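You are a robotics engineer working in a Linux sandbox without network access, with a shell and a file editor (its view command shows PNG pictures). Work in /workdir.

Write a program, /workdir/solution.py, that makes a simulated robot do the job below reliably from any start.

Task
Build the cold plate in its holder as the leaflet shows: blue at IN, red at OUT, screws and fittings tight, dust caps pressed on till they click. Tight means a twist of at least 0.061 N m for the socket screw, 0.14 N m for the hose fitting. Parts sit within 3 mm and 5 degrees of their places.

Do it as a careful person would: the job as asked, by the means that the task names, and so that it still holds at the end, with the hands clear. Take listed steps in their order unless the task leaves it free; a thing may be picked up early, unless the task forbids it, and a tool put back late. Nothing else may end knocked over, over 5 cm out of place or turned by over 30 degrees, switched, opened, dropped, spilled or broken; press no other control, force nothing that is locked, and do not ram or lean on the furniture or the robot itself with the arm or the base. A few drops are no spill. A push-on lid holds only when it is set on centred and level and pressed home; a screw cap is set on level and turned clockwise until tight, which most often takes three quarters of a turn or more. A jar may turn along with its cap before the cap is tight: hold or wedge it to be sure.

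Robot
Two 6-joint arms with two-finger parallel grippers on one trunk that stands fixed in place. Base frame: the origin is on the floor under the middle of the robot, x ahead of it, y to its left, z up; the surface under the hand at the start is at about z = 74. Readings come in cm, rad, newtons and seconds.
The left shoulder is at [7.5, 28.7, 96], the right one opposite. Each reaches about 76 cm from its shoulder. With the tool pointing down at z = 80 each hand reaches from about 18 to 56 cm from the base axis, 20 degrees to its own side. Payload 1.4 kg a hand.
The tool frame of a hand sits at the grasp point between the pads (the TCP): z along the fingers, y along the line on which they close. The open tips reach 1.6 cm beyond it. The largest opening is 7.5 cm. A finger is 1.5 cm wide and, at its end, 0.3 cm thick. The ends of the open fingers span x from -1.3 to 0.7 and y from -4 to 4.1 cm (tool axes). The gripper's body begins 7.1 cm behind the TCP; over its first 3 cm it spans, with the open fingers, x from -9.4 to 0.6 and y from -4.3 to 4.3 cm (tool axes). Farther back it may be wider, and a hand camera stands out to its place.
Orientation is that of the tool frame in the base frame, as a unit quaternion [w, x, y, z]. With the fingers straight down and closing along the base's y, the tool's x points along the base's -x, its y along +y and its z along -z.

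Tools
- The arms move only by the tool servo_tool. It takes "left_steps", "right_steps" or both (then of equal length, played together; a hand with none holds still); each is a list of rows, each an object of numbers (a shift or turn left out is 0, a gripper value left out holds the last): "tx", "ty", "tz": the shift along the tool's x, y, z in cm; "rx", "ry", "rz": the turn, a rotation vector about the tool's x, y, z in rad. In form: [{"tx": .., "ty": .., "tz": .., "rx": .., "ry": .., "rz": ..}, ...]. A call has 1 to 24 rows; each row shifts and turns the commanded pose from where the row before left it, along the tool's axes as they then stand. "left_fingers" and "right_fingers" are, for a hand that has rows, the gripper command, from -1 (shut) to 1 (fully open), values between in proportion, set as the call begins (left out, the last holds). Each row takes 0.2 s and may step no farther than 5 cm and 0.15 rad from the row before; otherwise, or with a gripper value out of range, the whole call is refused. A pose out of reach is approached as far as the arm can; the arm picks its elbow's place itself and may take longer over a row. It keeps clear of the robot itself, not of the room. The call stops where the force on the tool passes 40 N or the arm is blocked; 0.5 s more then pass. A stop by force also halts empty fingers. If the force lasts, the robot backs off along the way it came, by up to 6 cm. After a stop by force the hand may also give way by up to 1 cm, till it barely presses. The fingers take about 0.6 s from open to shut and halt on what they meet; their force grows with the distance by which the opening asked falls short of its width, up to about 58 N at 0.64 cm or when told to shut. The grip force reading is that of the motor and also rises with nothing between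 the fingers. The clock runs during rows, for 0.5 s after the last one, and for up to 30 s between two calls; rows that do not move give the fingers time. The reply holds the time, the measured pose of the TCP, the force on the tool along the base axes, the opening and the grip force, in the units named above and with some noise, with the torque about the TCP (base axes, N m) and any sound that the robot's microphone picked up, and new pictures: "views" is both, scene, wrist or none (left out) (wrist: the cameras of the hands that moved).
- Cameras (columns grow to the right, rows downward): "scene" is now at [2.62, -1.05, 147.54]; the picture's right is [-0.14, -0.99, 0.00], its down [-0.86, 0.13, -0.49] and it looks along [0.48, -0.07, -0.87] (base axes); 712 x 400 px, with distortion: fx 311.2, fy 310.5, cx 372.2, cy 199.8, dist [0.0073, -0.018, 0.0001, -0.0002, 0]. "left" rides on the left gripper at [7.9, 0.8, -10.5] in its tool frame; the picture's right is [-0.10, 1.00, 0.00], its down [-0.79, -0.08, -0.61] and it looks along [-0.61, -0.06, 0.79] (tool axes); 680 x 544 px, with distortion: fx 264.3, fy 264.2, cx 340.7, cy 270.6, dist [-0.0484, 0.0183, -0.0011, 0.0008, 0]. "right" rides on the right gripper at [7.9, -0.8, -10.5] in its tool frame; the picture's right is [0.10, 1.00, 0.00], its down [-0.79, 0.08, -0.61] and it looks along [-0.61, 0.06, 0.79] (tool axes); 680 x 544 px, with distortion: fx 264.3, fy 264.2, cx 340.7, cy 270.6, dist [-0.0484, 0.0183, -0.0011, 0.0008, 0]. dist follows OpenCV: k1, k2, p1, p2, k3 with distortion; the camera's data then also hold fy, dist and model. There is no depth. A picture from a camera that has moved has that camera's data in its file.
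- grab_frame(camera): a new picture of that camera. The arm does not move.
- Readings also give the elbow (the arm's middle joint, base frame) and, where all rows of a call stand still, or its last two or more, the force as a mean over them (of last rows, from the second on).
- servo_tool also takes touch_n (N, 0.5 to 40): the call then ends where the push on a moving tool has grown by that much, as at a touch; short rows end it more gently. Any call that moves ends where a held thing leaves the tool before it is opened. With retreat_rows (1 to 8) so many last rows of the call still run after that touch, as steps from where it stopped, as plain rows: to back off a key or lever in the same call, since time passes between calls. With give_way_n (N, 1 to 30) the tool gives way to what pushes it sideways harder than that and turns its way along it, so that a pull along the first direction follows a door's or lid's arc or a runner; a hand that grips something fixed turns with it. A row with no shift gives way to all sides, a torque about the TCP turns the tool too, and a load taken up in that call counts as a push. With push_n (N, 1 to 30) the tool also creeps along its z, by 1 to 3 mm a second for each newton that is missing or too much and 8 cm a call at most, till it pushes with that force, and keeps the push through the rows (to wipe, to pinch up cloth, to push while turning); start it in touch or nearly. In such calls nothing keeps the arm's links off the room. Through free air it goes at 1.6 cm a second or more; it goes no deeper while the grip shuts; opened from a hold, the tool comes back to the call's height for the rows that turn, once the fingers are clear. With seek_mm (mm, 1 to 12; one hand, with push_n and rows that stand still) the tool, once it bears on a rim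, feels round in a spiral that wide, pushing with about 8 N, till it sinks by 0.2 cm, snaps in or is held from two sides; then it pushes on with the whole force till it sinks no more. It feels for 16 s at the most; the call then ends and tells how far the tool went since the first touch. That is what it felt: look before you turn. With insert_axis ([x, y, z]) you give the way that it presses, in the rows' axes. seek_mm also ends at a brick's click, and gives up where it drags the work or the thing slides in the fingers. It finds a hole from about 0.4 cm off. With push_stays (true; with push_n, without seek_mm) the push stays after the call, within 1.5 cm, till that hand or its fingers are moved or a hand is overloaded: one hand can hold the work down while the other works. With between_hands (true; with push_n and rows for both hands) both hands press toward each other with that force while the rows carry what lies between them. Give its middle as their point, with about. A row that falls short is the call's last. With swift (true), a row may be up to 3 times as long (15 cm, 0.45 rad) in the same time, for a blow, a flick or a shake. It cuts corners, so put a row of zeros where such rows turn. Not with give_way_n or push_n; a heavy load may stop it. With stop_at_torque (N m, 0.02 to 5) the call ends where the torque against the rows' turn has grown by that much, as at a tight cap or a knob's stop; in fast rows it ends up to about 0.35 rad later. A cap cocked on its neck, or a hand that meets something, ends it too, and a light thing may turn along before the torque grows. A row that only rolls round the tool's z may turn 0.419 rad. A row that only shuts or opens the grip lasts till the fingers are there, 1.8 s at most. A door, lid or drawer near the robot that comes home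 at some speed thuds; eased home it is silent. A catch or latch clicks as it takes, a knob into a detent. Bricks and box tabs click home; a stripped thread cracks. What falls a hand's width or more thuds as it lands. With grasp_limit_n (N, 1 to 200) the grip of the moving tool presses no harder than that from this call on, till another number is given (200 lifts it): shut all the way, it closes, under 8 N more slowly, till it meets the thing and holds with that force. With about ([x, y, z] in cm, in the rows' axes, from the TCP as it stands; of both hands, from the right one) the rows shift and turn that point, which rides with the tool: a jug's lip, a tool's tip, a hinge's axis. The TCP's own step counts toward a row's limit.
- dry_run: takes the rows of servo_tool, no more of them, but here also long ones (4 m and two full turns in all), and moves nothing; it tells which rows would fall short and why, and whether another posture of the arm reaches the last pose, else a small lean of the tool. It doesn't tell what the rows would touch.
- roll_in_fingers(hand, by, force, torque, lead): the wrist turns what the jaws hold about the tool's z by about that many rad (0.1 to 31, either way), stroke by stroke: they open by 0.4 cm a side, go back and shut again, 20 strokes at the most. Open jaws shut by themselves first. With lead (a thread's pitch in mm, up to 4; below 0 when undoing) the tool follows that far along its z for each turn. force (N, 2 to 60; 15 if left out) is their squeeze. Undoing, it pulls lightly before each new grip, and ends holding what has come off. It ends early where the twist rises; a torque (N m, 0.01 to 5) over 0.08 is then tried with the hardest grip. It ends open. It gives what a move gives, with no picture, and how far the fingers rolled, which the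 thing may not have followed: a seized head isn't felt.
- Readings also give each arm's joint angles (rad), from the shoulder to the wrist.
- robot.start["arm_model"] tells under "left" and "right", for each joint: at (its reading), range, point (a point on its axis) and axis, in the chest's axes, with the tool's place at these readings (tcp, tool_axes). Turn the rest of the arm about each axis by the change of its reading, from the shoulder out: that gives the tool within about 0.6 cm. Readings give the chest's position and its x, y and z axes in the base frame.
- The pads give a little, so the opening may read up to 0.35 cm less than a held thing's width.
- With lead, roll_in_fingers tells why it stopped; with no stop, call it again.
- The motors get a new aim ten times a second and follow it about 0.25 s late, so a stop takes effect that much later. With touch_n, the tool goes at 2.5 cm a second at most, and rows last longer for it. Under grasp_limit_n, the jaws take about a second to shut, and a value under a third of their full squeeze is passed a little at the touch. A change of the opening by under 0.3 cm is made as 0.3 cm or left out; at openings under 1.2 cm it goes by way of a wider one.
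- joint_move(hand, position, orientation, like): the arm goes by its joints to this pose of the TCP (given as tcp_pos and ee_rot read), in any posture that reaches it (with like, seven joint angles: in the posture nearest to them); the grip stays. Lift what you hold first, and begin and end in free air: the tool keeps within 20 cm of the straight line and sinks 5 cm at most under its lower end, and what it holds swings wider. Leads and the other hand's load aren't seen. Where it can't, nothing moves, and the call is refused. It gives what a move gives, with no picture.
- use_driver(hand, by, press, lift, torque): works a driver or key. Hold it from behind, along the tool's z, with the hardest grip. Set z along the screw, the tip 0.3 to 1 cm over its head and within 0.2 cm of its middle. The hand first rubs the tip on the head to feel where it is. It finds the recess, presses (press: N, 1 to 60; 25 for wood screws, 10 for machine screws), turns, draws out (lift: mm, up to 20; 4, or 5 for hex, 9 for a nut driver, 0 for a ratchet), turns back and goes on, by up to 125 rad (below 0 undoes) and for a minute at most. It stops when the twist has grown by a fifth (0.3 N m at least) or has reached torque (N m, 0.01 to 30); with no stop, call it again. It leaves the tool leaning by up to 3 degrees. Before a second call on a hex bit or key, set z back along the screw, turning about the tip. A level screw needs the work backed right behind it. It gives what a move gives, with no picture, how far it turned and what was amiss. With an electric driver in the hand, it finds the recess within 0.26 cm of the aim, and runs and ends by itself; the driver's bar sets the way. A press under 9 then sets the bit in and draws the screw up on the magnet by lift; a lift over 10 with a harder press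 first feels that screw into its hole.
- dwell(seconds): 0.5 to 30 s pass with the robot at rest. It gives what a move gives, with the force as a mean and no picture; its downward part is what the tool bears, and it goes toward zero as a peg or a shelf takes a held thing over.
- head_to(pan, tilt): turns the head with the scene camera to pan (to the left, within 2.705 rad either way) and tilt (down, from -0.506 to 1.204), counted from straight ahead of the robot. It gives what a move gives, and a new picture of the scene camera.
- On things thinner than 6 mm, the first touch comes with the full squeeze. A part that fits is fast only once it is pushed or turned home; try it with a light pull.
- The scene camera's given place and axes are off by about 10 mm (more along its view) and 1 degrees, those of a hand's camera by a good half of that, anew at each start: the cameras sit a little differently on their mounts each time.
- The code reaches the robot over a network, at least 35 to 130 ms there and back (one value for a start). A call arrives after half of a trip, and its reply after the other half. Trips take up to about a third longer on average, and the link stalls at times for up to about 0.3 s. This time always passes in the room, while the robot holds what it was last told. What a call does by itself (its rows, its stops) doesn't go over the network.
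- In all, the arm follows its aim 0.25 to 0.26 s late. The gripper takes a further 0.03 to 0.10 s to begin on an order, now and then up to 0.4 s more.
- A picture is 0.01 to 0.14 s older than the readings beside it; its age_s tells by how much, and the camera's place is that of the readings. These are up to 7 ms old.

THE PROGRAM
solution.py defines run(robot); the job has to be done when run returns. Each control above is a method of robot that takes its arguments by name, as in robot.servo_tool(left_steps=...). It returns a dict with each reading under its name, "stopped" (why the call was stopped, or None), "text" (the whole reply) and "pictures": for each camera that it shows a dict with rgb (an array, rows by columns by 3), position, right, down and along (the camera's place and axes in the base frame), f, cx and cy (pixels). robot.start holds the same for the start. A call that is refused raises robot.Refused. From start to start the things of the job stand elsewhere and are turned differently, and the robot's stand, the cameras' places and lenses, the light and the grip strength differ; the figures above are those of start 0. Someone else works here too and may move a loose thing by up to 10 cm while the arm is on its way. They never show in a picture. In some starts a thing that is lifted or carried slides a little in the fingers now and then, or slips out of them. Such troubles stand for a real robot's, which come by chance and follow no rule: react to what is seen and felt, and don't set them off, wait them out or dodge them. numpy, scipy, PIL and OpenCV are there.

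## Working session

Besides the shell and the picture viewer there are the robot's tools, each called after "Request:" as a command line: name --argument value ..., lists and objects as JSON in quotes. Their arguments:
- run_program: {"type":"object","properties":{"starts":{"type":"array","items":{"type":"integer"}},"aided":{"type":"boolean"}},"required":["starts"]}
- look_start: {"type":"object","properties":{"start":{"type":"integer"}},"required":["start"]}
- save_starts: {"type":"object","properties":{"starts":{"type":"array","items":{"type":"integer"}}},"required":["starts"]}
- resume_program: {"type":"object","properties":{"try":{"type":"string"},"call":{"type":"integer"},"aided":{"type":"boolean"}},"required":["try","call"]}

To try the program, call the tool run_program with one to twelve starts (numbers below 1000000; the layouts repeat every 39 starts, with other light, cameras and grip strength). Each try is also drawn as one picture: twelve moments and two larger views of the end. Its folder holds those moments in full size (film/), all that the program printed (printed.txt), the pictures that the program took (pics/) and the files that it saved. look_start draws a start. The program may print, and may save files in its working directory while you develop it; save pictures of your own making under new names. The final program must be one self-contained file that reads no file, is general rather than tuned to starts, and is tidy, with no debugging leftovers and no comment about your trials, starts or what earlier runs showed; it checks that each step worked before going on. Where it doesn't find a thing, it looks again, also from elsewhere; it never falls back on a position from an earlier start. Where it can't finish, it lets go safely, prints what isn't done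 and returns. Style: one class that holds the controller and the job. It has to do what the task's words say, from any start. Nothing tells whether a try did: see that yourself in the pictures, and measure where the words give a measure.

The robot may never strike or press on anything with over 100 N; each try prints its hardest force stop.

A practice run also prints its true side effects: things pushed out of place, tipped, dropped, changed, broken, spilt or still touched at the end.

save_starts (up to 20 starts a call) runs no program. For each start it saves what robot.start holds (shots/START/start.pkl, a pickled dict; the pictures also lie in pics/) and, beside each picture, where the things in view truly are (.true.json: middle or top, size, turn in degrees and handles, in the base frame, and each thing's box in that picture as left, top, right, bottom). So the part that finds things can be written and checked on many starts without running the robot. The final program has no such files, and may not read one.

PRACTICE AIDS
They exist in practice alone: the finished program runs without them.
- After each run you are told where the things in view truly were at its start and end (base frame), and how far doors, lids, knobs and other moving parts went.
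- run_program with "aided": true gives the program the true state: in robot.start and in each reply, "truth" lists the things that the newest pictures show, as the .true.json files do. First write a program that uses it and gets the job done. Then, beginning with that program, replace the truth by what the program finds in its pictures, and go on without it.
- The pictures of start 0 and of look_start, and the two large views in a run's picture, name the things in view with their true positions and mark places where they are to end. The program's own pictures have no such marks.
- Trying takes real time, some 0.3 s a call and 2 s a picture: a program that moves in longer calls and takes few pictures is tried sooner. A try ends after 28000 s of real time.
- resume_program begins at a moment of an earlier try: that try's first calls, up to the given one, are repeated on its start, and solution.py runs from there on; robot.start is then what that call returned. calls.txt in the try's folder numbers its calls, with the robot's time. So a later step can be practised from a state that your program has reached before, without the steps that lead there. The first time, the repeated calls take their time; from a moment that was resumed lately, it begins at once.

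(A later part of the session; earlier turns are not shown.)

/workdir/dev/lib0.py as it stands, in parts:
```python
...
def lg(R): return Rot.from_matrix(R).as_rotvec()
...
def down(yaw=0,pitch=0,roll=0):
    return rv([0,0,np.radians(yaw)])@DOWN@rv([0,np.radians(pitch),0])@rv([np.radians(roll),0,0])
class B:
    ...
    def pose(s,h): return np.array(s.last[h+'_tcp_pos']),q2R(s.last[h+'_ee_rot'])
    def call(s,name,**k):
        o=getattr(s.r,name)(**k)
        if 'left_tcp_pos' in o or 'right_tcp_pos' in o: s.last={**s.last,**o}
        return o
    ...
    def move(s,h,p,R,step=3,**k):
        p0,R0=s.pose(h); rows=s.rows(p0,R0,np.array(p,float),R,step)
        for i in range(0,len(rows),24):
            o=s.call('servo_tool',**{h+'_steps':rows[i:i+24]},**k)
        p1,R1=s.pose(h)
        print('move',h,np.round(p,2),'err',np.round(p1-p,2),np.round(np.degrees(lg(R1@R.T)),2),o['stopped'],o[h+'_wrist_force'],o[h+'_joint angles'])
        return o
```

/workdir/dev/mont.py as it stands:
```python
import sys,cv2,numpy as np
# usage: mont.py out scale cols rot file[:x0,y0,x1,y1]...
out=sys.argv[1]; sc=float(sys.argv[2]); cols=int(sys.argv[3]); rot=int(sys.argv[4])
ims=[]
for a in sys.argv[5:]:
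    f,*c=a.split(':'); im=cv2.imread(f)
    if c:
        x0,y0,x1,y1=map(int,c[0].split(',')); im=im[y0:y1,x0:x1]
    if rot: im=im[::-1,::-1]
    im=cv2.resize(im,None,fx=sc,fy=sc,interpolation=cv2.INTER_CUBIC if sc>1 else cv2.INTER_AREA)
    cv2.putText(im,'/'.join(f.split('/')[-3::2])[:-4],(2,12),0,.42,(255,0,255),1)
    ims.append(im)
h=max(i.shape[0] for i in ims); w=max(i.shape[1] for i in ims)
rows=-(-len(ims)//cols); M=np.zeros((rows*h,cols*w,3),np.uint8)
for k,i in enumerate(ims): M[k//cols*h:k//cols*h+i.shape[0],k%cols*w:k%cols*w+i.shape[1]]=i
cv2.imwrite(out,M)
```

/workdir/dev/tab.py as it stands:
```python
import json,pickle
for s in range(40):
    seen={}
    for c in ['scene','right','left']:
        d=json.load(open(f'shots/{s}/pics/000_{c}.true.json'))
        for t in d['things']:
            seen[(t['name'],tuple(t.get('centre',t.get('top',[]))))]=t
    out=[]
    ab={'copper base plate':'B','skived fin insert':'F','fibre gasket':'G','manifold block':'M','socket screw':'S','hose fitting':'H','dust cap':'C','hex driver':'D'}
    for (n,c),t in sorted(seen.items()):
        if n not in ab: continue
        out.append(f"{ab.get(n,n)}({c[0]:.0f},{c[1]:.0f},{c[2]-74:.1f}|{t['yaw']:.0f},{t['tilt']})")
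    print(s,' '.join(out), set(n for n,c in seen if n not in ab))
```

View /tmp/a.png

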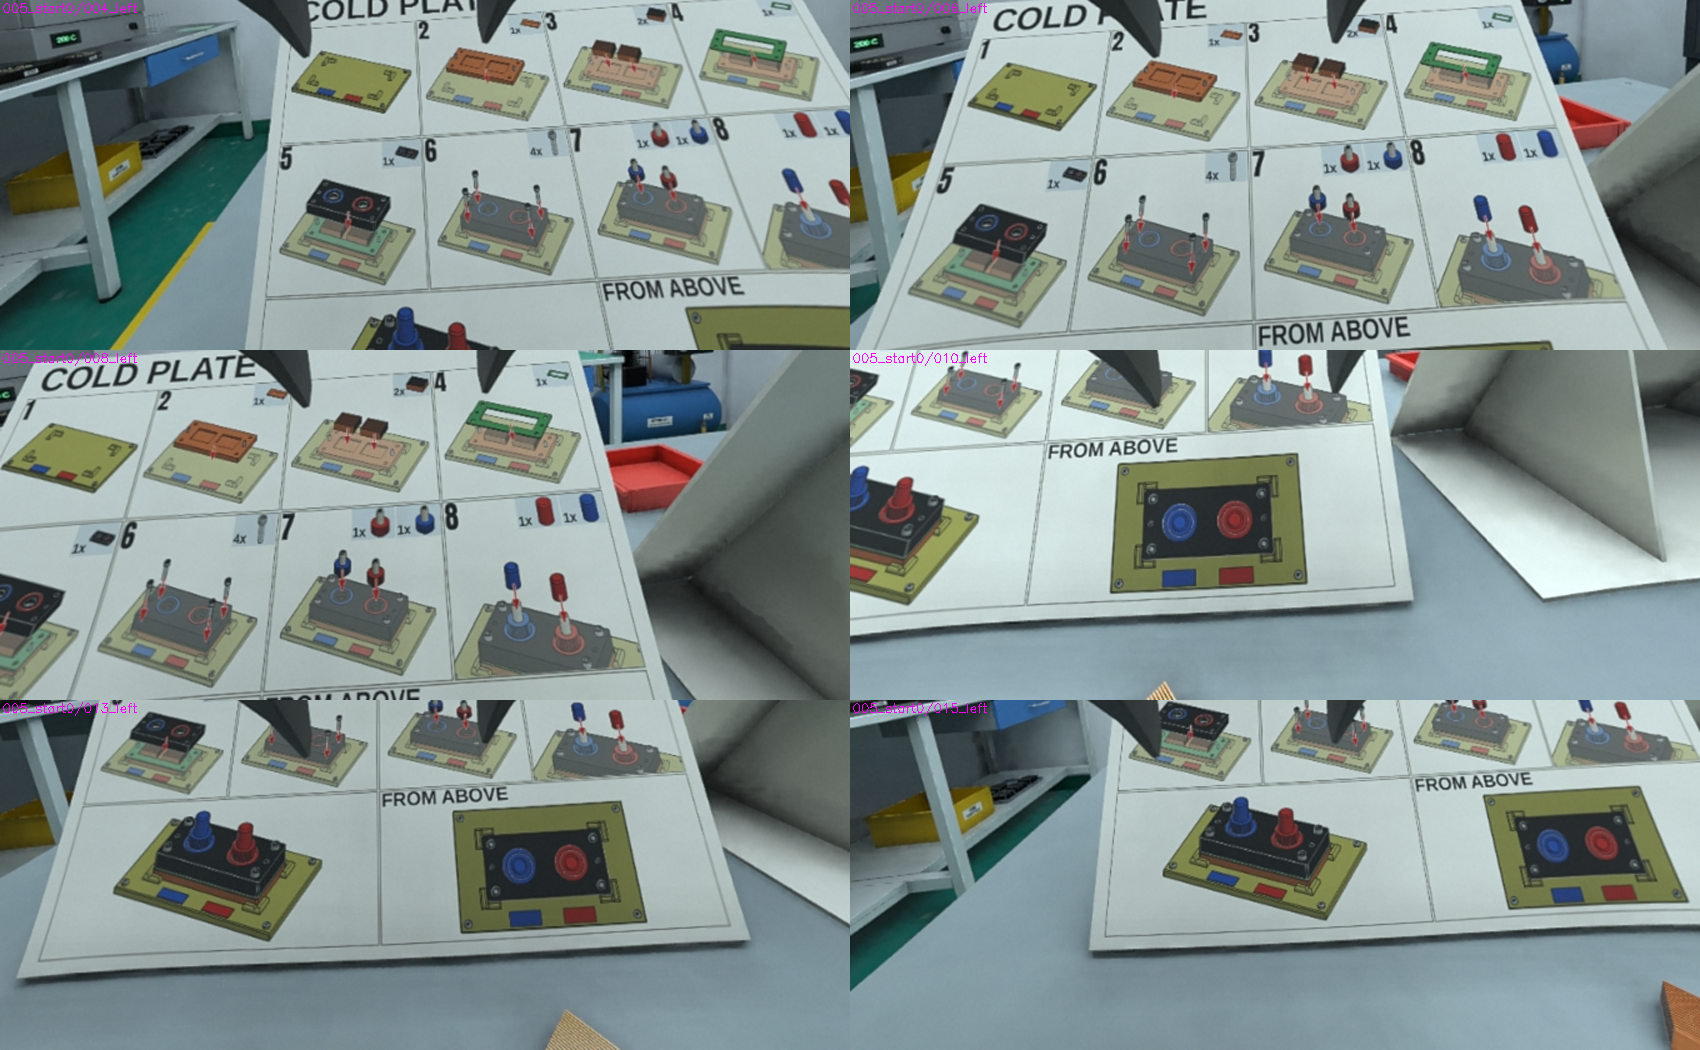

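View /tmp/b.png

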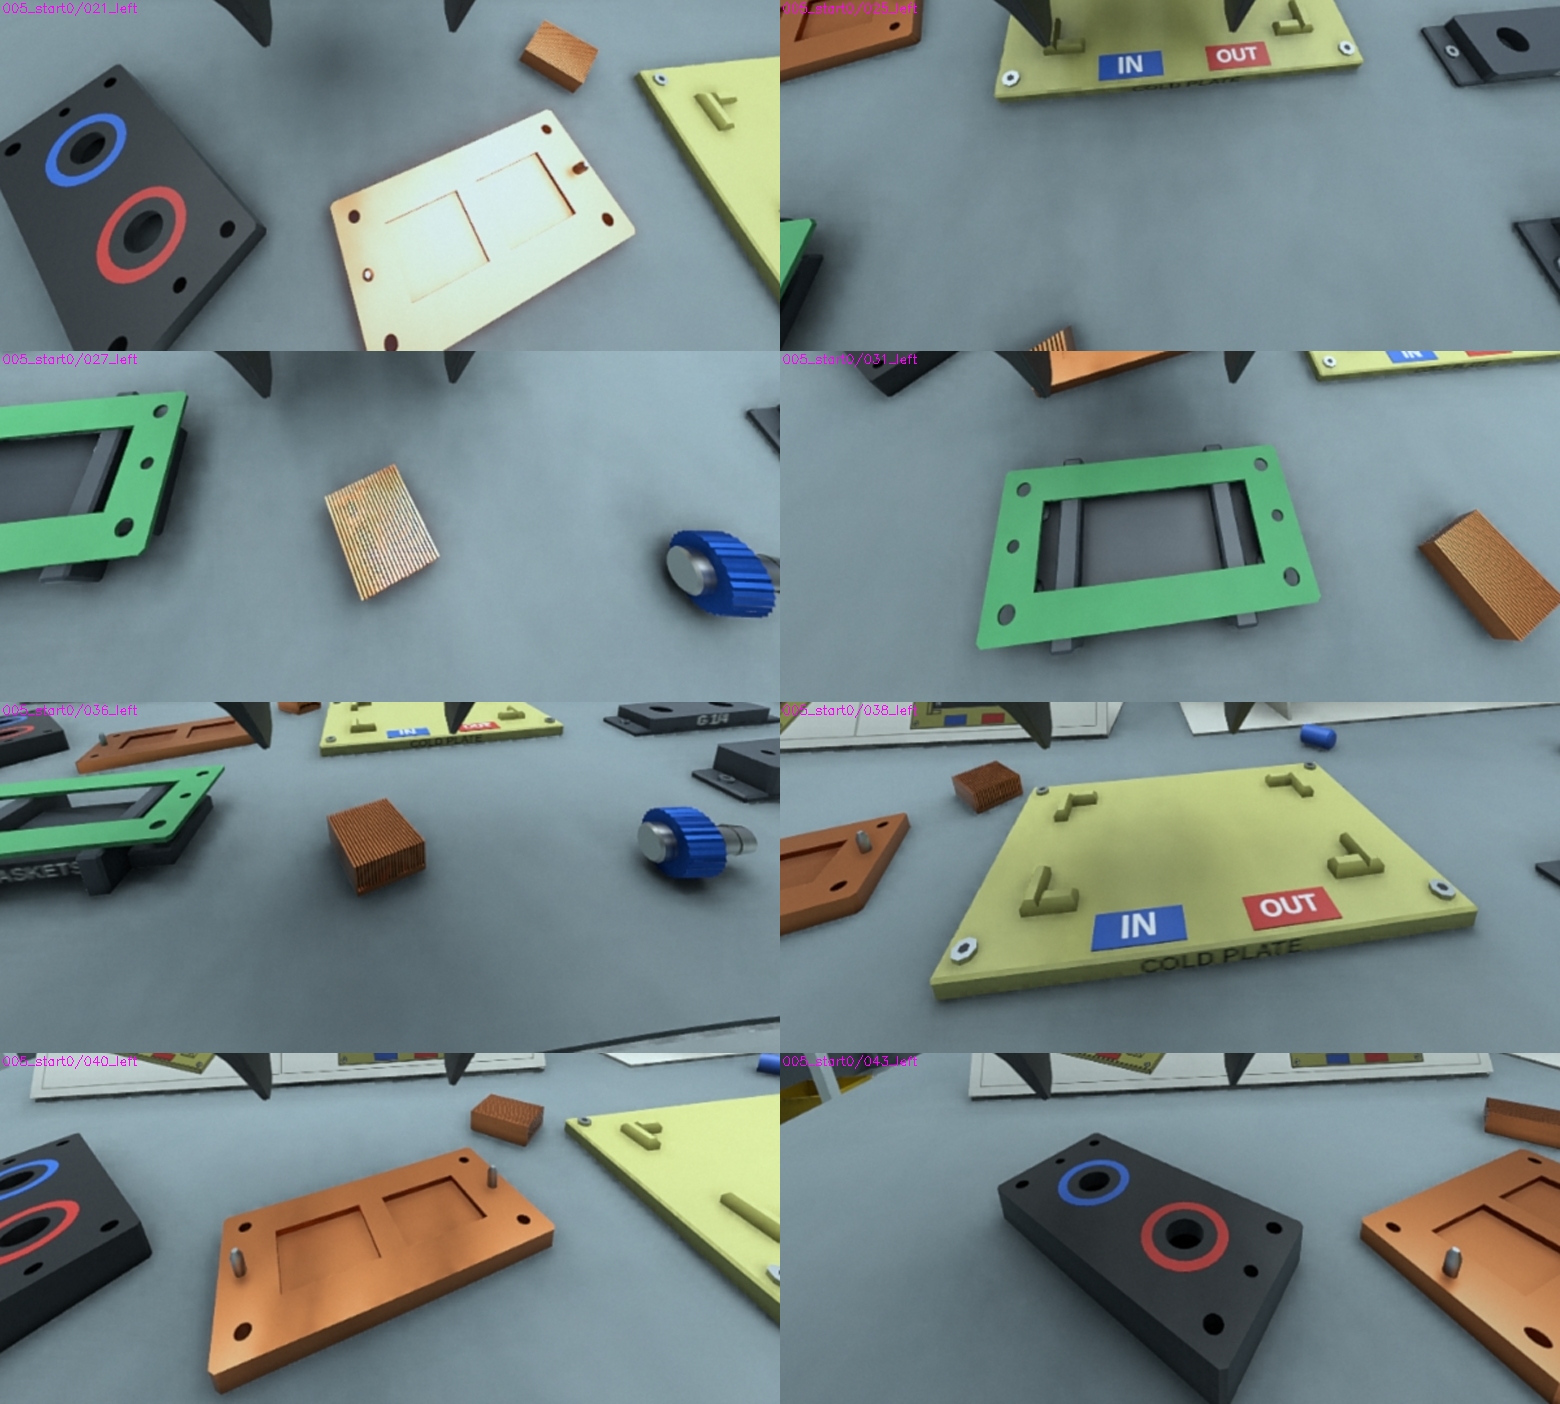

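View /tmp/c.png

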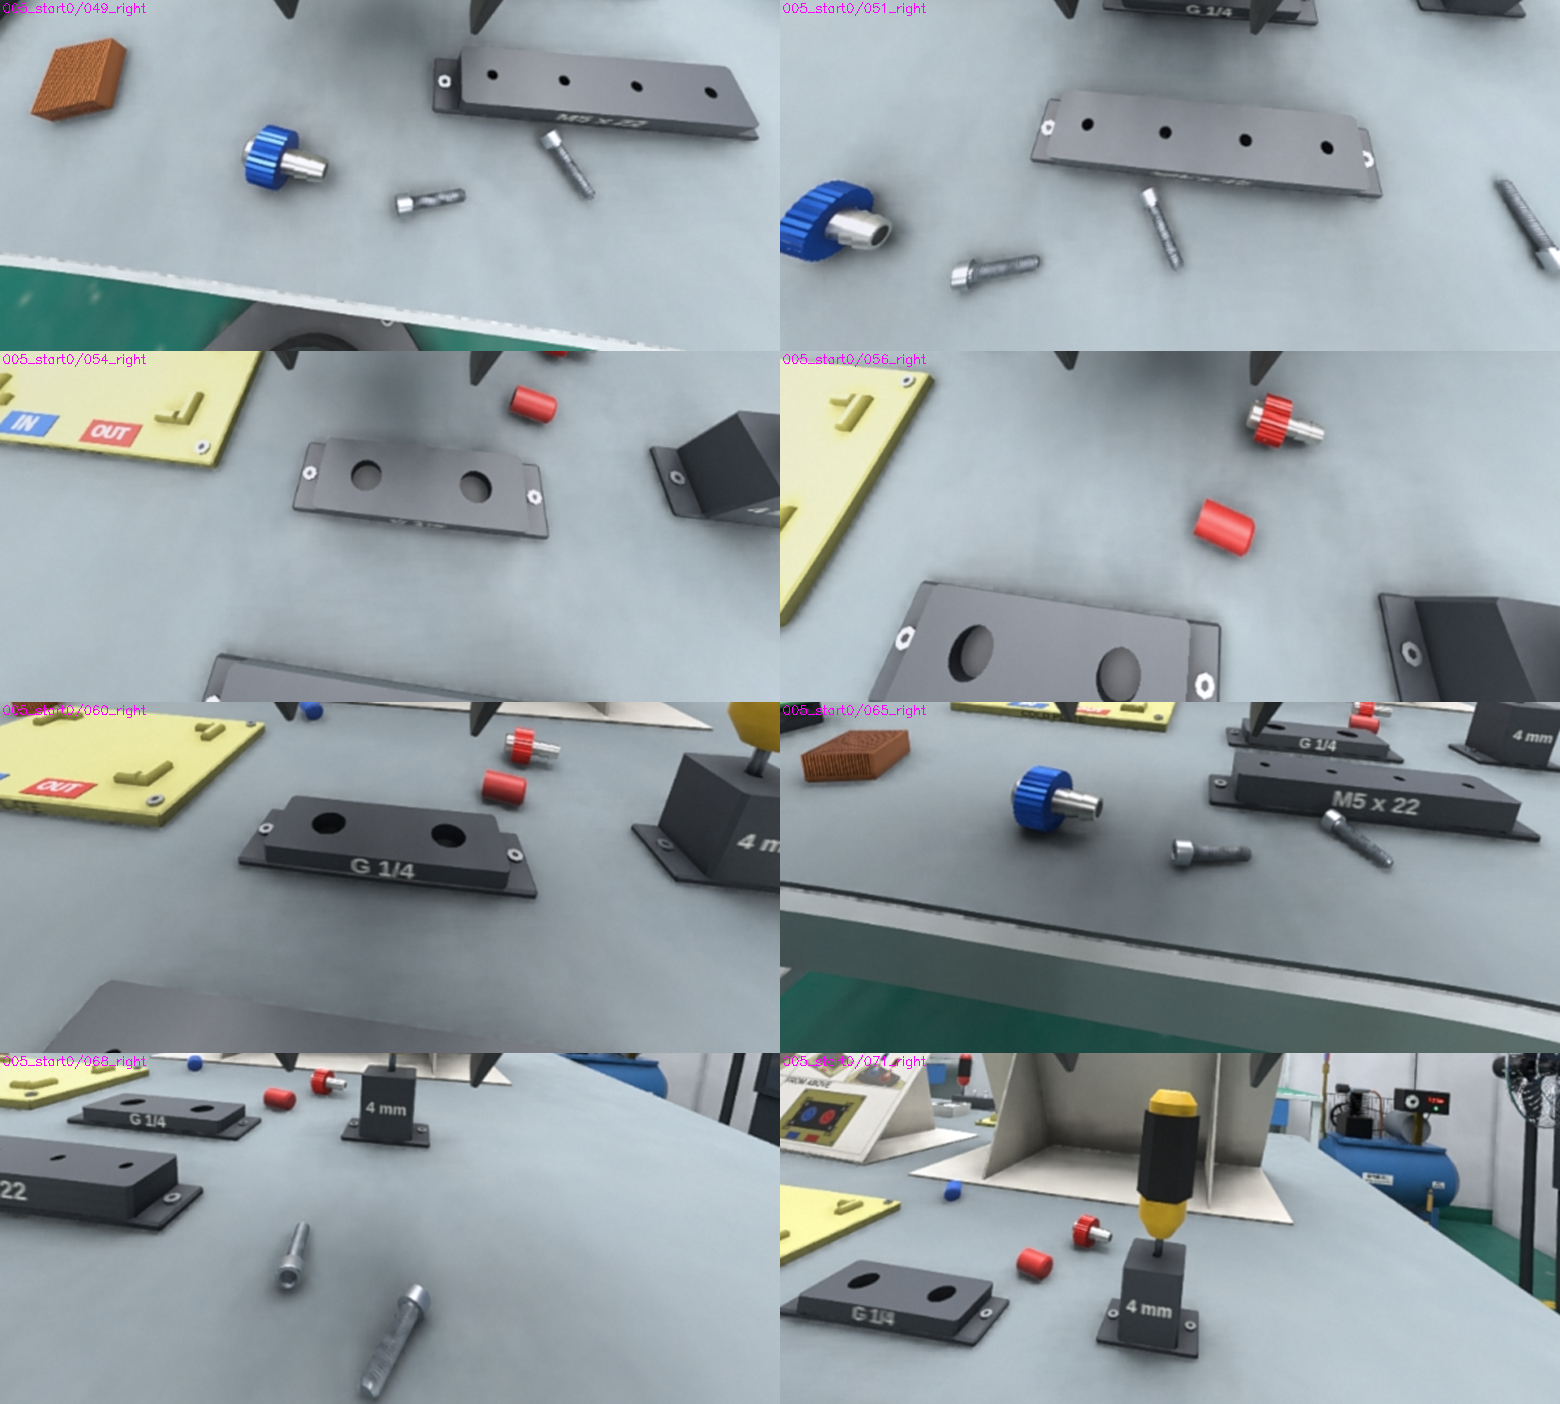

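```bash
cd /workdir; python3 dev/mont.py /tmp/a.png 0.62 4 1 $(for s in 1 2 3 4 5 6 7 8 10 11 14 19 20 22 23 25 29 31 33 35 36 37 38 39; do echo shots/$s/pics/000_right.png:20,60,660,400; done)
cat > dev/kin.py <<'E'
import numpy as np,pickle
from scipy.spatial.transform import Rotation as Rot
for s in (0,5,36):
  d=pickle.load(open(f'/workdir/shots/{s}/start.pkl','rb'))
  for h in ('left','right'):
    m=d['arm_model'][h]
    q=np.array([0,0,0,np.pi/2,np.pi/2,np.pi/2,0])
    R=np.eye(3);t=np.zeros(3);out=[]
    for i in range(7):
        a=np.array(m['axis'][i]);p=np.array(m['point'][i])
        out.append((np.round(R@p+t,2).tolist(),np.round(R@a,3).tolist()))
        Ri=Rot.from_rotvec(a*(q[i]-m['at'][i])).as_matrix()
        t=t+R@(p-Ri@p);R=R@Ri
    if s==0: print(out)
    print(h,np.round(R@m['tcp']+t,2),np.round(R@np.array(m['tool_axes']).T,3).tolist())
for s in range(0,40,4):
  d=pickle.load(open(f'/workdir/shots/{s}/start.pkl','rb'))
  print(s,[(c,v['rgb'].shape[:2],v['f'],v['cx'],v['cy'],v['dist'][0]) for c,v in d['pictures'].items()],d['head pan, tilt'])
  for h in ('left','right'):
    q=d[h+'_ee_rot'];R=Rot.from_quat(q[1:]+q[:1]).as_matrix();v=d['pictures'][h]
    print('   ',np.round(R.T@(v['position']-d[h+'_tcp_pos']),2),np.round(R.T@v['along'],3),np.round(R.T@v['right'],3),d[h+'_tcp_pos'])
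E
python3 dev/kin.py
```

```text
[([6.0, 30.0, -4.09], [0.0, 0.0, -1.0]), ([7.99, 30.0, 0.0], [0.0, 1.0, 0.0]), ([7.99, 30.0, 0.0], [0.0, 0.0, 0.0]), ([8.0, 29.99, 26.4], [0.0, 1.0, -0.0]), ([32.5, 30.0, 32.4], [0.0, 1.0, -0.0]), ([36.45, 29.99, 25.0], [1.0, -0.0, 0.0]), ([32.5, 30.0, 21.47], [-0.0, -0.0, 1.0])]
left [28.1  29.99  8.37] [[-1.0, 0.0, 0.0], [0.0, 1.0, 0.0], [-0.0, -0.0, -1.0]]
[([6.0, -30.0, -4.09], [0.0, 0.0, 1.0]), ([8.0, -30.0, -0.0], [-0.0, 1.0, 0.0]), ([8.0, -30.0, -0.0], [0.0, 0.0, 0.0]), ([8.0, -30.0, 26.4], [-0.0, 1.0, -0.0]), ([32.5, -29.99, 32.4], [-0.0, 1.0, 0.0]), ([36.45, -30.0, 25.0], [-1.0, -0.0, 0.0]), ([32.5, -30.0, 21.47], [-0.0, 0.0, -1.0])]
right [ 28.1  -30.     8.37] [[-1.0, -0.0, -0.0], [-0.0, 1.0, 0.0], [0.0, 0.0, -1.0]]
left [28.1  30.    8.37] [[-1.0, 0.0, 0.0], [0.0, 1.0, -0.0], [-0.0, -0.0, -1.0]]
right [ 28.1  -30.     8.37] [[-1.0, -0.0, -0.0], [-0.0, 1.0, -0.0], [0.0, -0.0, -1.0]]
left [28.1  30.    8.37] [[-1.0, 0.0, -0.0], [0.0, 1.0, 0.0], [-0.0, 0.0, -1.0]]
right [ 28.1  -30.     8.37] [[-1.0, -0.0, -0.0], [-0.0, 1.0, -0.0], [0.0, -0.0, -1.0]]
0 [('scene', (400, 712), 311.2, 372.2, 199.8, np.float64(0.0073)), ('right', (544, 680), 264.3, 340.7, 270.6, np.float64(-0.0484)), ('left', (544, 680), 264.3, 340.7, 270.6, np.float64(-0.0484))] [-0.145, 1.061]
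    [  8.12   0.75 -10.46] [-0.61 -0.06  0.79] [-0.098  0.995 -0.   ] [25.31, 10.2, 101.61]
    [  7.87  -0.73 -10.53] [-0.61   0.059  0.79 ] [0.097 0.995 0.   ] [29.74, -15.08, 98.29]
4 [('scene', (400, 712), 312.7, 372.2, 199.8, np.float64(0.0073)), ('right', (544, 680), 264.3, 340.7, 270.6, np.float64(-0.0484)), ('left', (544, 680), 264.3, 340.7, 270.6, np.float64(-0.0484))] [0.113, 1.037]
    [  8.08   0.86 -10.47] [-0.61  -0.059  0.79 ] [-0.097  0.995 -0.001] [34.32, 19.96, 95.71]
    [  7.87  -0.76 -10.53] [-0.609  0.061  0.791] [ 0.1    0.995 -0.   ] [27.8, -44.16, 100.31]
8 [('scene', (400, 712), 355.4, 372.2, 199.8, np.float64(0.0073)), ('right', (544, 680), 264.3, 340.7, 270.6, np.float64(-0.0484)), ('left', (544, 680), 264.3, 340.7, 270.6, np.float64(-0.0484))] [0.143, 0.993]
    [  7.8    0.85 -10.48] [-0.61  -0.061  0.79 ] [-0.098  0.995  0.001] [31.83, 23.83, 95.61]
    [  7.86  -0.86 -10.41] [-0.609  0.058  0.791] [0.098 0.995 0.002] [29.52, -40.36, 97.84]
12 [('scene', (400, 712), 328.1, 372.2, 199.8, np.float64(0.0073)), ('right', (544, 680), 264.3, 340.7, 270.6, np.float64(-0.0484)), ('left', (544, 680), 264.3, 340.7, 270.6, np.float64(-0.0484))] [0.25, 1.044]
    [  7.94   0.94 -10.48] [-0.608 -0.062  0.791] [-0.101  0.995  0.001] [35.12, 29.57, 95.62]
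    [  7.85  -0.84 -10.52] [-0.61   0.058  0.791] [0.096 0.995 0.001] [29.67, -40.72, 95.39]
16 [('scene', (400, 712), 356.4, 372.2, 199.8, np.float64(0.0073)), ('right', (544, 680), 264.3, 340.7, 270.6, np.float64(-0.0484)), ('left', (544, 680), 264.3, 340.7, 270.6, np.float64(-0.0484))] [0.047, 1.026]
    [  7.93   0.93 -10.46] [-0.609 -0.061  0.791] [-0.098  0.995  0.002] [30.49, 13.92, 98.14]
    [  7.84  -0.84 -10.54] [-0.607  0.06   0.792] [0.098 0.995 0.   ] [32.15, -9.23, 95.67]
20 [('scene', (400, 712), 334.4, 372.2, 199.8, np.float64(0.0073)), ('right', (544, 680), 264.3, 340.7, 270.6, np.float64(-0.0484)), ('left', (544, 680), 264.3, 340.7, 270.6, np.float64(-0.0484))] [0.459, 1.084]
    [  7.84   0.95 -10.48] [-0.609 -0.061  0.791] [-0.097  0.995  0.002] [34.05, 26.43, 98.99]
    [  7.91  -0.88 -10.53] [-0.609  0.061  0.791] [0.1   0.995 0.   ] [29.16, -41.21, 98.81]
24 [('scene', (400, 712), 335.1, 372.2, 199.8, np.float64(0.0073)), ('right', (544, 680), 264.3, 340.7, 270.6, np.float64(-0.0484)), ('left', (544, 680), 264.3, 340.7, 270.6, np.float64(-0.0484))] [0.04, 1.018]
    [  8.1    0.82 -10.46] [-0.61 -0.06  0.79] [-0.098  0.995  0.001] [31.23, 12.46, 95.67]
    [  7.86  -0.72 -10.54] [-0.609  0.058  0.791] [0.097 0.995 0.002] [28.95, -16.61, 101.87]
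28 [('scene', (400, 712), 286.0, 372.2, 199.8, np.float64(0.0073)), ('right', (544, 680), 264.3, 340.7, 270.6, np.float64(-0.0484)), ('left', (544, 680), 264.3, 340.7, 270.6, np.float64(-0.0484))] [-0.129, 1.025]
    [  7.75   0.72 -10.48] [-0.609 -0.06   0.791] [-0.097  0.995  0.001] [35.84, 16.6, 95.71]
    [  8.05  -0.79 -10.53] [-0.61   0.059  0.79 ] [0.098 0.995 0.001] [26.27, -46.56, 100.05]
32 [('scene', (400, 712), 292.7, 372.2, 199.8, np.float64(0.0073)), ('right', (544, 680), 264.3, 340.7, 270.6, np.float64(-0.0484)), ('left', (544, 680), 264.3, 340.7, 270.6, np.float64(-0.0484))] [0.302, 1.14]
    [  8.01   0.94 -10.46] [-0.608 -0.059  0.792] [-0.097  0.995 -0.   ] [35.47, 17.35, 95.69]
    [  7.8   -0.79 -10.53] [-0.608  0.059  0.792] [ 0.096  0.995 -0.   ] [30.89, -12.77, 100.09]
36 [('scene', (400, 712), 302.5, 372.2, 199.8, np.float64(0.0073)), ('right', (544, 680), 264.3, 340.7, 270.6, np.float64(-0.0484)), ('left', (544, 680), 264.3, 340.7, 270.6, np.float64(-0.0484))] [0.19, 0.956]
    [  8.1    0.86 -10.46] [-0.608 -0.061  0.792] [-0.1    0.995 -0.   ] [30.57, 25.12, 101.71]
    [  7.8   -0.72 -10.57] [-0.609  0.058  0.791] [0.097 0.995 0.001] [30.25, -39.18, 95.45]
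```

View /tmp/a.png

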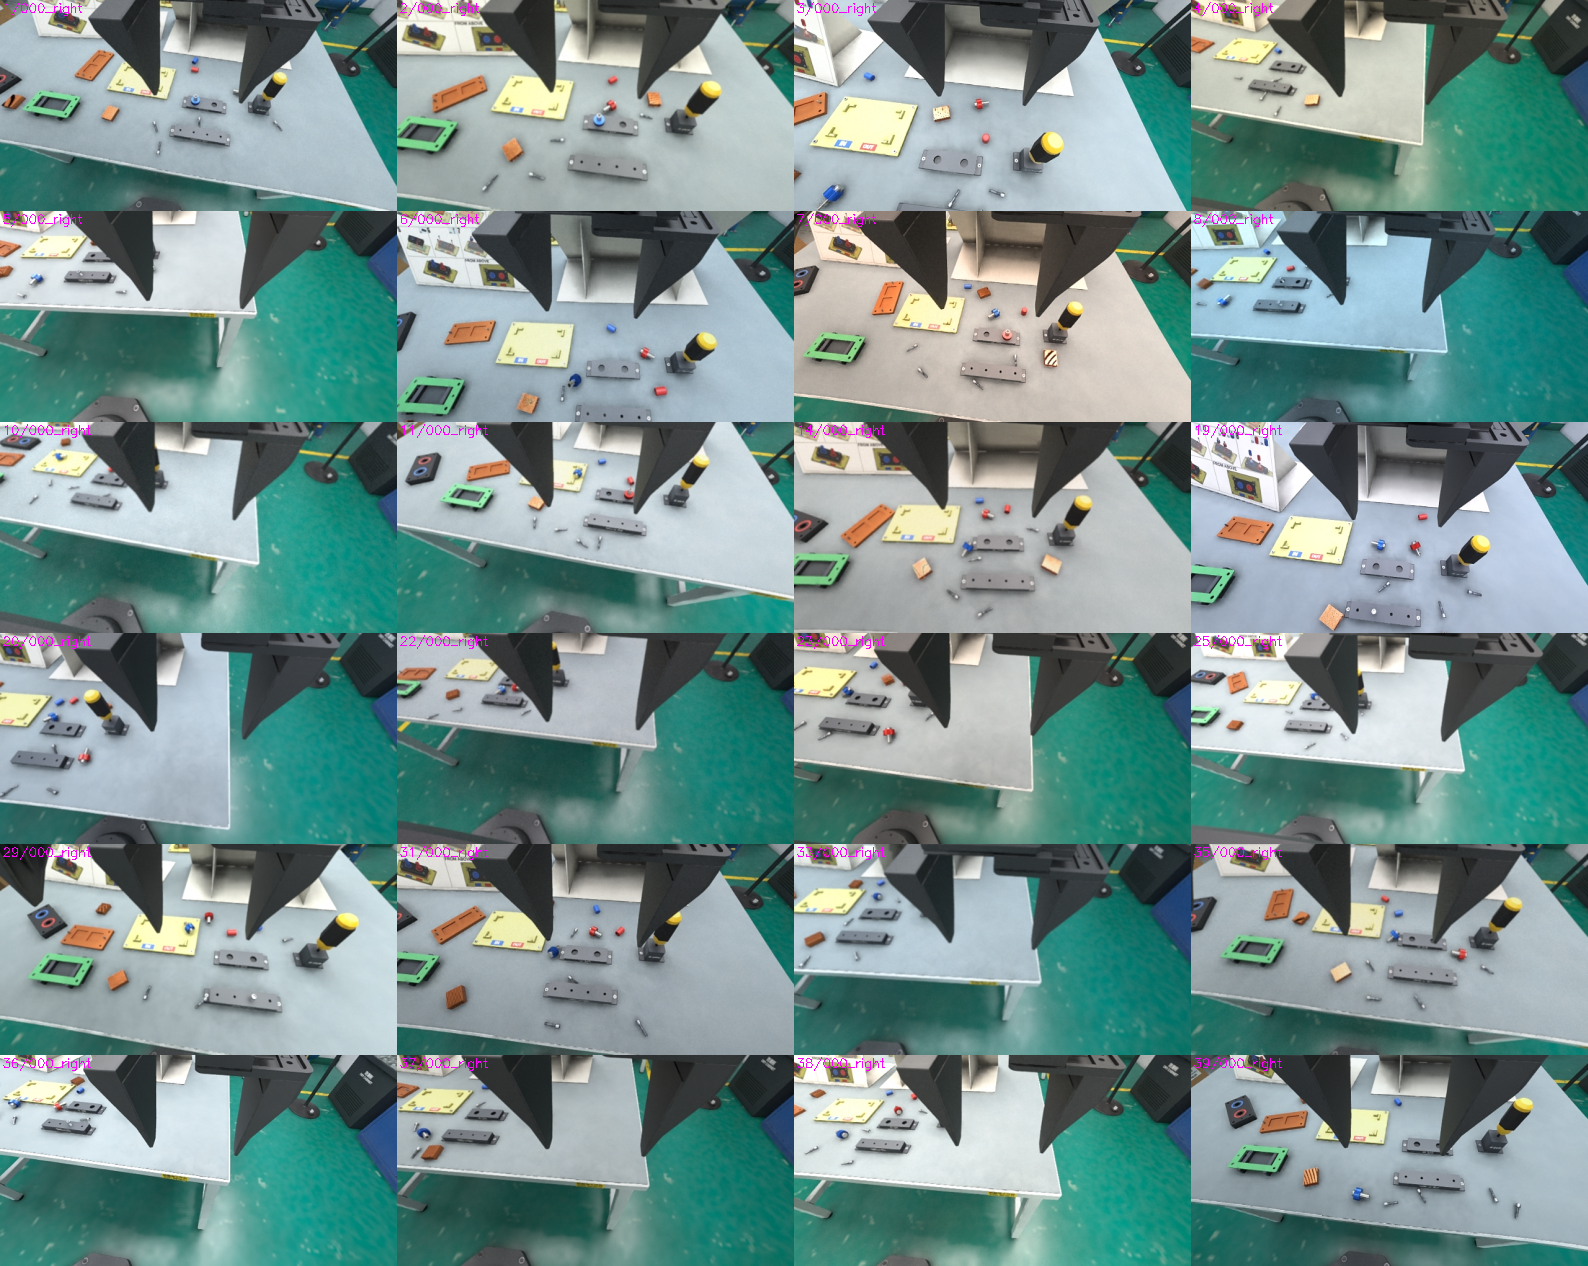

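```bash
cd /workdir
cat > dev/e1.py <<'E'
def run(robot):
    b=B(robot); h='left'
    def show(tag,o,p0,R0):
        p,R=b.pose(h); print(tag,o['clock'],np.round(p-p0,2),np.round(np.degrees(lg(R@R0.T)),2),o[h+'_wrist_force'],o[h+'_ft_torque'],o['stopped'] or '')
    def step(d,n=1,pad=0,**k):
        p,R=b.pose(h); t=R.T@np.array(d,float)/n
        return b.call('servo_tool',left_steps=[dict(tx=t[0],ty=t[1],tz=t[2])]*n+[{}]*pad,**k)
    P=np.array([45,8,84.]);R0=down(-25,-35)
    b.move(h,P,R0)
    for i in range(3): show('zero',step([0,0,0]),P,R0)
    show('zero8',step([0,0,0],8),P,R0)
    show('dwell',b.call('dwell',seconds=3),P,R0)
    for ax in range(3):
        for sg in (1,-1):
            for i in range(7):
                d=np.zeros(3);d[ax]=.1*sg;P=P+d
                show(f'ax{ax}{sg:+d}',step(d),P,R0)
    for d in ([2,0,0],[-2,0,0],[0,2,0],[0,-2,0],[0,0,2],[0,0,-2]):
        P=P+d; show(str(d),step(d,2),P,R0)
    for d in ([2,0,0],[-2,0,0],[0,2,0],[0,-2,0],[0,0,2],[0,0,-2]):
        P=P+d; show(str(d)+'slow',step(d,10,4),P,R0)
    t=time.time(); o=robot.dry_run(left_steps=[{'tz':-3},{'tz':40,'tx':-30}]); print(time.time()-t,o)
E
cat dev/lib0.py dev/e1.py > solution.py
```

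```text
(no output)
```

Request:
run_program --starts '[0]'

```text
start 0: the program ran to its end; ended at 71 s after 61 calls; force stops 0; side effects: none; picture: runs/006_start0/film.png
truly, at the start (base frame, cm): copper base plate middle [48.0, 16.8, 74.9], turned 105.0 degrees; skived fin insert middle [33.9, 3.3, 74.6], turned -160.0 degrees; skived fin insert middle [57.3, 15.0, 74.6], turned 40.0 degrees; fibre gasket middle [36.5, 16.0, 75.8], turned -90.0 degrees; manifold block middle [50.6, 31.5, 74.8], turned -135.0 degrees; socket screw middle [32.5, -18.7, 74.3], turned 124.0 degrees; socket screw middle [30.7, -13.2, 74.3], turned -146.0 degrees; socket screw middle [31.4, -35.5, 74.3], turned -134.0 degrees; socket screw middle [34.0, -32.0, 74.3], turned -61.0 degrees; hose fitting middle [31.4, -7.5, 75.1], turned -97.0 degrees; dust cap middle [57.3, -12.4, 74.7], turned 34.0 degrees; hose fitting middle [52.5, -28.1, 75.1], turned -105.0 degrees; dust cap middle [48.1, -25.6, 74.7], turned 72.0 degrees; hex driver middle [45.1, -34.1, 80.9], turned -90.0 degrees
truly, at the end (base frame, cm): copper base plate middle [48.0, 16.8, 74.9], turned 105.0 degrees; skived fin insert middle [33.9, 3.3, 74.6], turned -160.0 degrees; skived fin insert middle [57.3, 15.0, 74.6], turned 40.0 degrees; fibre gasket middle [36.5, 16.0, 75.8], turned -90.0 degrees; manifold block middle [50.6, 31.5, 74.8], turned -135.0 degrees; socket screw middle [32.5, -18.7, 74.3], turned 124.0 degrees; socket screw middle [30.7, -13.2, 74.3], turned -146.0 degrees; socket screw middle [31.4, -35.5, 74.3], turned -134.0 degrees; socket screw middle [34.0, -32.0, 74.3], turned -61.0 degrees; hose fitting middle [31.4, -7.5, 75.1], turned -97.0 degrees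; dust cap middle [57.3, -12.4, 74.7], turned 34.0 degrees; hose fitting middle [52.5, -28.1, 75.1], turned -105.0 degrees; dust cap middle [48.1, -25.6, 74.7], turned 72.0 degrees; hex driver middle [45.1, -34.1, 80.9], turned -90.0 degrees; cold plate leaflet middle [73.4, 22.7, 87.3], turned -95.0 degrees; fansink leaflet middle [70.6, -25.0, 87.3], turned 90.0 degrees
0.0, -0.04, -0.03] 
ax2+1 36.4 [-0.12  0.31 -0.62] [ 0.36  0.47 -0.  ] [1.0, -0.2, -0.5] [-0.06, -0.06, 0.01] 
ax2+1 37.2 [-0.16  0.32 -0.73] [0.39 0.61 0.01] [-0.3, 0.8, -1.6] [-0.02, -0.04, -0.03] 
ax2+1 38.0 [-0.18  0.34 -0.76] [ 0.44  0.82 -0.  ] [0.4, -0.7, -1.2] [-0.02, -0.01, -0.03] 
ax2+1 38.8 [-0.2   0.34 -0.87] [ 0.5   0.95 -0.09] [-0.3, 0.8, -1.3] [-0.01, -0.02, -0.04] 
ax2-1 39.6 [-0.2   0.34 -0.77] [ 0.5   0.95 -0.09] [0.0, 0.6, -1.7] [0.0, 0.0, -0.02] 
ax2-1 40.4 [-0.19  0.33 -0.66] [ 0.5   0.95 -0.09] [0.2, -0.5, -1.1] [0.0, -0.04, -0.04] 
ax2-1 41.2 [-0.2   0.32 -0.57] [ 0.5   0.95 -0.09] [-0.6, -0.7, -0.7] [0.01, 0.02, -0.01] 
ax2-1 42.0 [-0.2   0.31 -0.47] [ 0.5   0.95 -0.09] [0.4, 0.0, -0.9] [0.01, 0.0, -0.04] 
ax2-1 42.8 [-0.18  0.3  -0.37] [ 0.44  0.82 -0.  ] [0.7, 0.0, -0.8] [0.04, 0.04, -0.03] 
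ax2-1 43.6 [-0.11  0.32 -0.3 ] [0.41 0.71 0.  ] [0.4, -0.4, 0.9] [0.04, 0.08, 0.03] 
ax2-1 44.4 [-0.08  0.25 -0.12] [0.36 0.5  0.02] [0.7, -0.2, -0.6] [0.03, 0.03, -0.02] 
[2, 0, 0] 45.4 [-0.13 -0.11  0.3 ] [-0.26 -0.48  0.13] [-2.6, 1.0, 0.1] [-0.02, -0.01, 0.02] 
[-2, 0, 0] 46.4 [ 0.05  0.28 -0.5 ] [0.47 0.96 0.01] [3.9, -1.5, -0.6] [0.01, 0.01, -0.02] 
[0, 2, 0] 47.4 [-0.17 -0.05 -0.44] [0.38 0.87 0.23] [1.8, -1.7, -0.4] [0.01, 0.06, 0.07] 
[0, -2, 0] 48.4 [-0.07  0.17  0.38] [-0.36 -0.23 -0.17] [-1.4, 1.8, -0.3] [-0.01, 0.0, -0.04] 
[0, 0, 2] 49.4 [-0.34  0.33 -1.01] [ 0.46  1.3  -0.15] [0.7, 0.2, -2.2] [-0.02, -0.06, 0.01] 
[0, 0, -2] 50.4 [ 0.47 -0.13  1.05] [-0.75 -1.   -0.23] [-0.5, 0.0, 1.7] [0.0, 0.04, 0.0] 
[2, 0, 0]slow 53.8 [ 0.   -0.11  0.37] [-0.29 -0.47  0.23] [-2.7, 0.8, -0.2] [-0.02, -0.04, 0.03] 
[-2, 0, 0]slow 57.2 [ 0.1   0.33 -0.41] [ 0.5   0.95 -0.09] [2.8, -1.1, -0.2] [-0.04, 0.04, -0.01] 
[0, 2, 0]slow 60.6 [-0.06  0.   -0.39] [0.48 0.84 0.27] [2.1, -1.1, -0.7] [0.03, 0.04, 0.07] 
[0, -2, 0]slow 64.0 [0.03 0.27 0.32] [-0.36 -0.23 -0.17] [-2.3, 1.8, 0.0] [-0.02, -0.03, -0.04] 
[0, 0, 2]slow 67.4 [-0.2   0.37 -0.92] [ 0.33  1.21 -0.18] [0.3, 0.8, -1.3] [-0.01, 0.0, -0.04] 
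[0, 0, -2]slow 70.8 [ 0.39 -0.01  0.75] [-0.52 -0.45 -0.21] [-0.7, 1.3, 1.3] [0.03, 0.05, -0.02] 
0.38190793991088867 {'stopped': None, 'text': 'left hand would fall short: row 2 (row 2: the arm is stretched; short by 28.6 cm and 0.0 rad; no clear posture reaches the last pose from here)', 'left hand would fall short': 'row 2 (row 2: the arm is stretched; short by 28.6 cm and 0.0 rad; no clear posture reaches the last pose from here)', 'pictures': {}}
```

```bash
cd /workdir; R=$(ls -d runs/* | tail -1); head -36 $R/printed.txt | cut -c1-170
```

```text
move left [45.  8. 84.] err [ 0.16 -0.25  0.73] [-0.27 -0.7   0.39] None [0.3, -0.7, 1.1] [0.531, 0.433, 0.0, 1.925, 0.162, 1.63, 0.082]
zero 3.3 [ 0.17 -0.29  0.74] [-0.45 -0.69  0.19] [-0.3, -0.7, 0.2] [0.01, 0.04, 0.03] 
zero 4.1 [ 0.17 -0.29  0.73] [-0.45 -0.69  0.19] [0.0, -0.9, 1.2] [0.03, 0.03, 0.01] 
zero 4.9 [ 0.16 -0.28  0.72] [-0.45 -0.69  0.19] [-0.7, -0.5, 1.5] [0.04, 0.01, 0.02] 
zero8 7.1 [ 0.16 -0.26  0.7 ] [-0.42 -0.55  0.21] [-1.2, -1.2, 1.8] [0.02, 0.03, 0.01] 
dwell 10.7 [ 0.14 -0.23  0.68] [-0.42 -0.55  0.21] [-0.1, -0.3, 1.0] [-0.02, -0.02, 0.01] 
ax0+1 11.5 [ 0.03 -0.21  0.55] [-0.29 -0.47  0.23] [0.0, -0.2, 0.6] [0.02, 0.02, 0.05] 
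ax0+1 12.3 [-0.04 -0.16  0.55] [-0.19 -0.49  0.27] [-0.8, -0.1, 0.5] [0.02, 0.02, 0.02] 
ax0+1 13.1 [-0.14 -0.09  0.41] [-0.13 -0.25  0.28] [-1.8, -0.2, 1.2] [-0.02, 0.0, 0.04] 
ax0+1 13.9 [-0.25 -0.05  0.27] [-0.11 -0.14  0.27] [-2.0, 0.9, -0.1] [-0.04, -0.01, 0.06] 
ax0+1 14.7 [-0.32  0.05  0.19] [-0.05 -0.04  0.16] [-1.9, 0.8, -0.2] [-0.01, -0.03, 0.03] 
ax0+1 15.5 [-0.28 -0.03  0.24] [-0.11 -0.14  0.27] [-3.6, 1.9, -0.1] [0.02, 0.0, 0.04] 
ax0+1 16.3 [-0.29  0.02  0.27] [-0.13 -0.25  0.28] [-2.2, 0.2, -0.1] [0.0, -0.01, 0.08] 
ax0-1 17.1 [-0.19  0.01  0.27] [-0.13 -0.25  0.28] [-1.5, 0.4, 1.0] [-0.04, 0.03, 0.05] 
ax0-1 17.9 [-0.09  0.01  0.27] [-0.13 -0.25  0.28] [-2.0, 1.0, 0.3] [0.01, 0.01, 0.02] 
ax0-1 18.7 [-0.    0.    0.28] [-0.13 -0.25  0.28] [0.3, 0.5, 0.4] [-0.01, 0.01, 0.01] 
ax0-1 19.5 [0.1  0.   0.27] [-0.13 -0.25  0.28] [0.8, -0.6, 0.5] [-0.01, 0.0, 0.06] 
ax0-1 20.3 [ 0.18 -0.02  0.27] [-0.1  -0.25  0.17] [0.7, -1.1, 0.2] [-0.02, 0.02, 0.03] 
ax0-1 21.1 [ 0.16 -0.02  0.17] [-0.07 -0.15  0.16] [1.2, -0.8, 0.2] [0.02, -0.03, -0.04] 
ax0-1 21.9 [0.1  0.03 0.02] [0.12 0.07 0.1 ] [1.5, -0.3, -0.3] [0.01, 0.0, 0.01] 
ax1+1 22.7 [ 0.15  0.06 -0.02] [0.05 0.08 0.31] [1.5, -1.4, 0.6] [0.02, 0.0, 0.06] 
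ax1+1 23.5 [ 0.13 -0.03 -0.04] [0.16 0.06 0.35] [1.1, -0.7, 0.0] [0.02, 0.01, 0.03] 
ax1+1 24.3 [ 0.13 -0.12 -0.04] [0.18 0.17 0.34] [1.2, -0.7, -0.6] [0.02, -0.01, 0.02] 
ax1+1 25.1 [ 0.05 -0.13 -0.13] [0.24 0.27 0.22] [1.5, -1.3, -0.2] [0.01, 0.03, 0.04] 
ax1+1 25.9 [ 0.08 -0.18 -0.13] [0.24 0.27 0.22] [1.5, -1.5, 0.3] [0.03, 0.02, 0.04] 
ax1+1 26.7 [-0.05 -0.06 -0.36] [0.3  0.51 0.23] [1.2, -1.8, 0.6] [0.0, 0.04, 0.02] 
ax1+1 27.6 [-0.03 -0.08 -0.33] [0.3  0.51 0.23] [1.5, -1.3, -1.0] [0.0, 0.02, 0.03] 
ax1-1 28.4 [-0.02  0.03 -0.33] [0.3  0.51 0.23] [4.0, -3.0, -0.5] [0.03, 0.0, 0.08] 
ax1-1 29.2 [-0.05  0.08 -0.34] [0.3  0.51 0.23] [0.8, -1.5, -0.6] [0.02, 0.04, 0.01] 
ax1-1 30.0 [-0.07  0.16 -0.34] [0.3  0.51 0.23] [0.1, 0.9, -0.5] [0.02, -0.01, 0.0] 
ax1-1 30.8 [-0.07  0.18 -0.36] [0.33 0.51 0.13] [-1.0, -0.5, -0.5] [0.02, -0.03, 0.01] 
ax1-1 31.6 [-0.13  0.21 -0.35] [0.36 0.5  0.02] [0.0, 0.2, -0.5] [-0.02, -0.01, -0.03] 
ax1-1 32.4 [-0.12  0.3  -0.34] [0.36 0.5  0.02] [0.3, 0.5, -1.2] [0.01, 0.01, 0.01] 
ax1-1 33.2 [-0.16  0.33 -0.35] [0.36 0.5  0.02] [-1.9, 2.0, 0.1] [0.04, 0.03, -0.03] 
ax2+1 34.0 [-0.16  0.33 -0.43] [0.36 0.5  0.02] [0.3, 0.8, -0.2] [0.01, -0.01, -0.05] 
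ax2+1 34.8 [-0.15  0.32 -0.51] [0.36 0.5  0.02] [-0.6, 0.8, -1.3] [0.01, -0.05, -0.03] 
```

```bash
cd /workdir; P=runs/005_start0/pics; python3 dev/mont.py /tmp/a.png 4 2 1 $P/038_left.png:340,30,540,150 $P/038_left.png:90,70,290,190 $P/065_right.png:270,130,470,250 $P/056_right.png:150,100,350,250 $P/040_left.png:300,0,500,150 $P/043_left.png:110,20,360,170;  python3 dev/mont.py /tmp/b.png 2 1 1 runs/004_start0/pics/014_left.png:160,210,620,480
```

```text
(no output)
```

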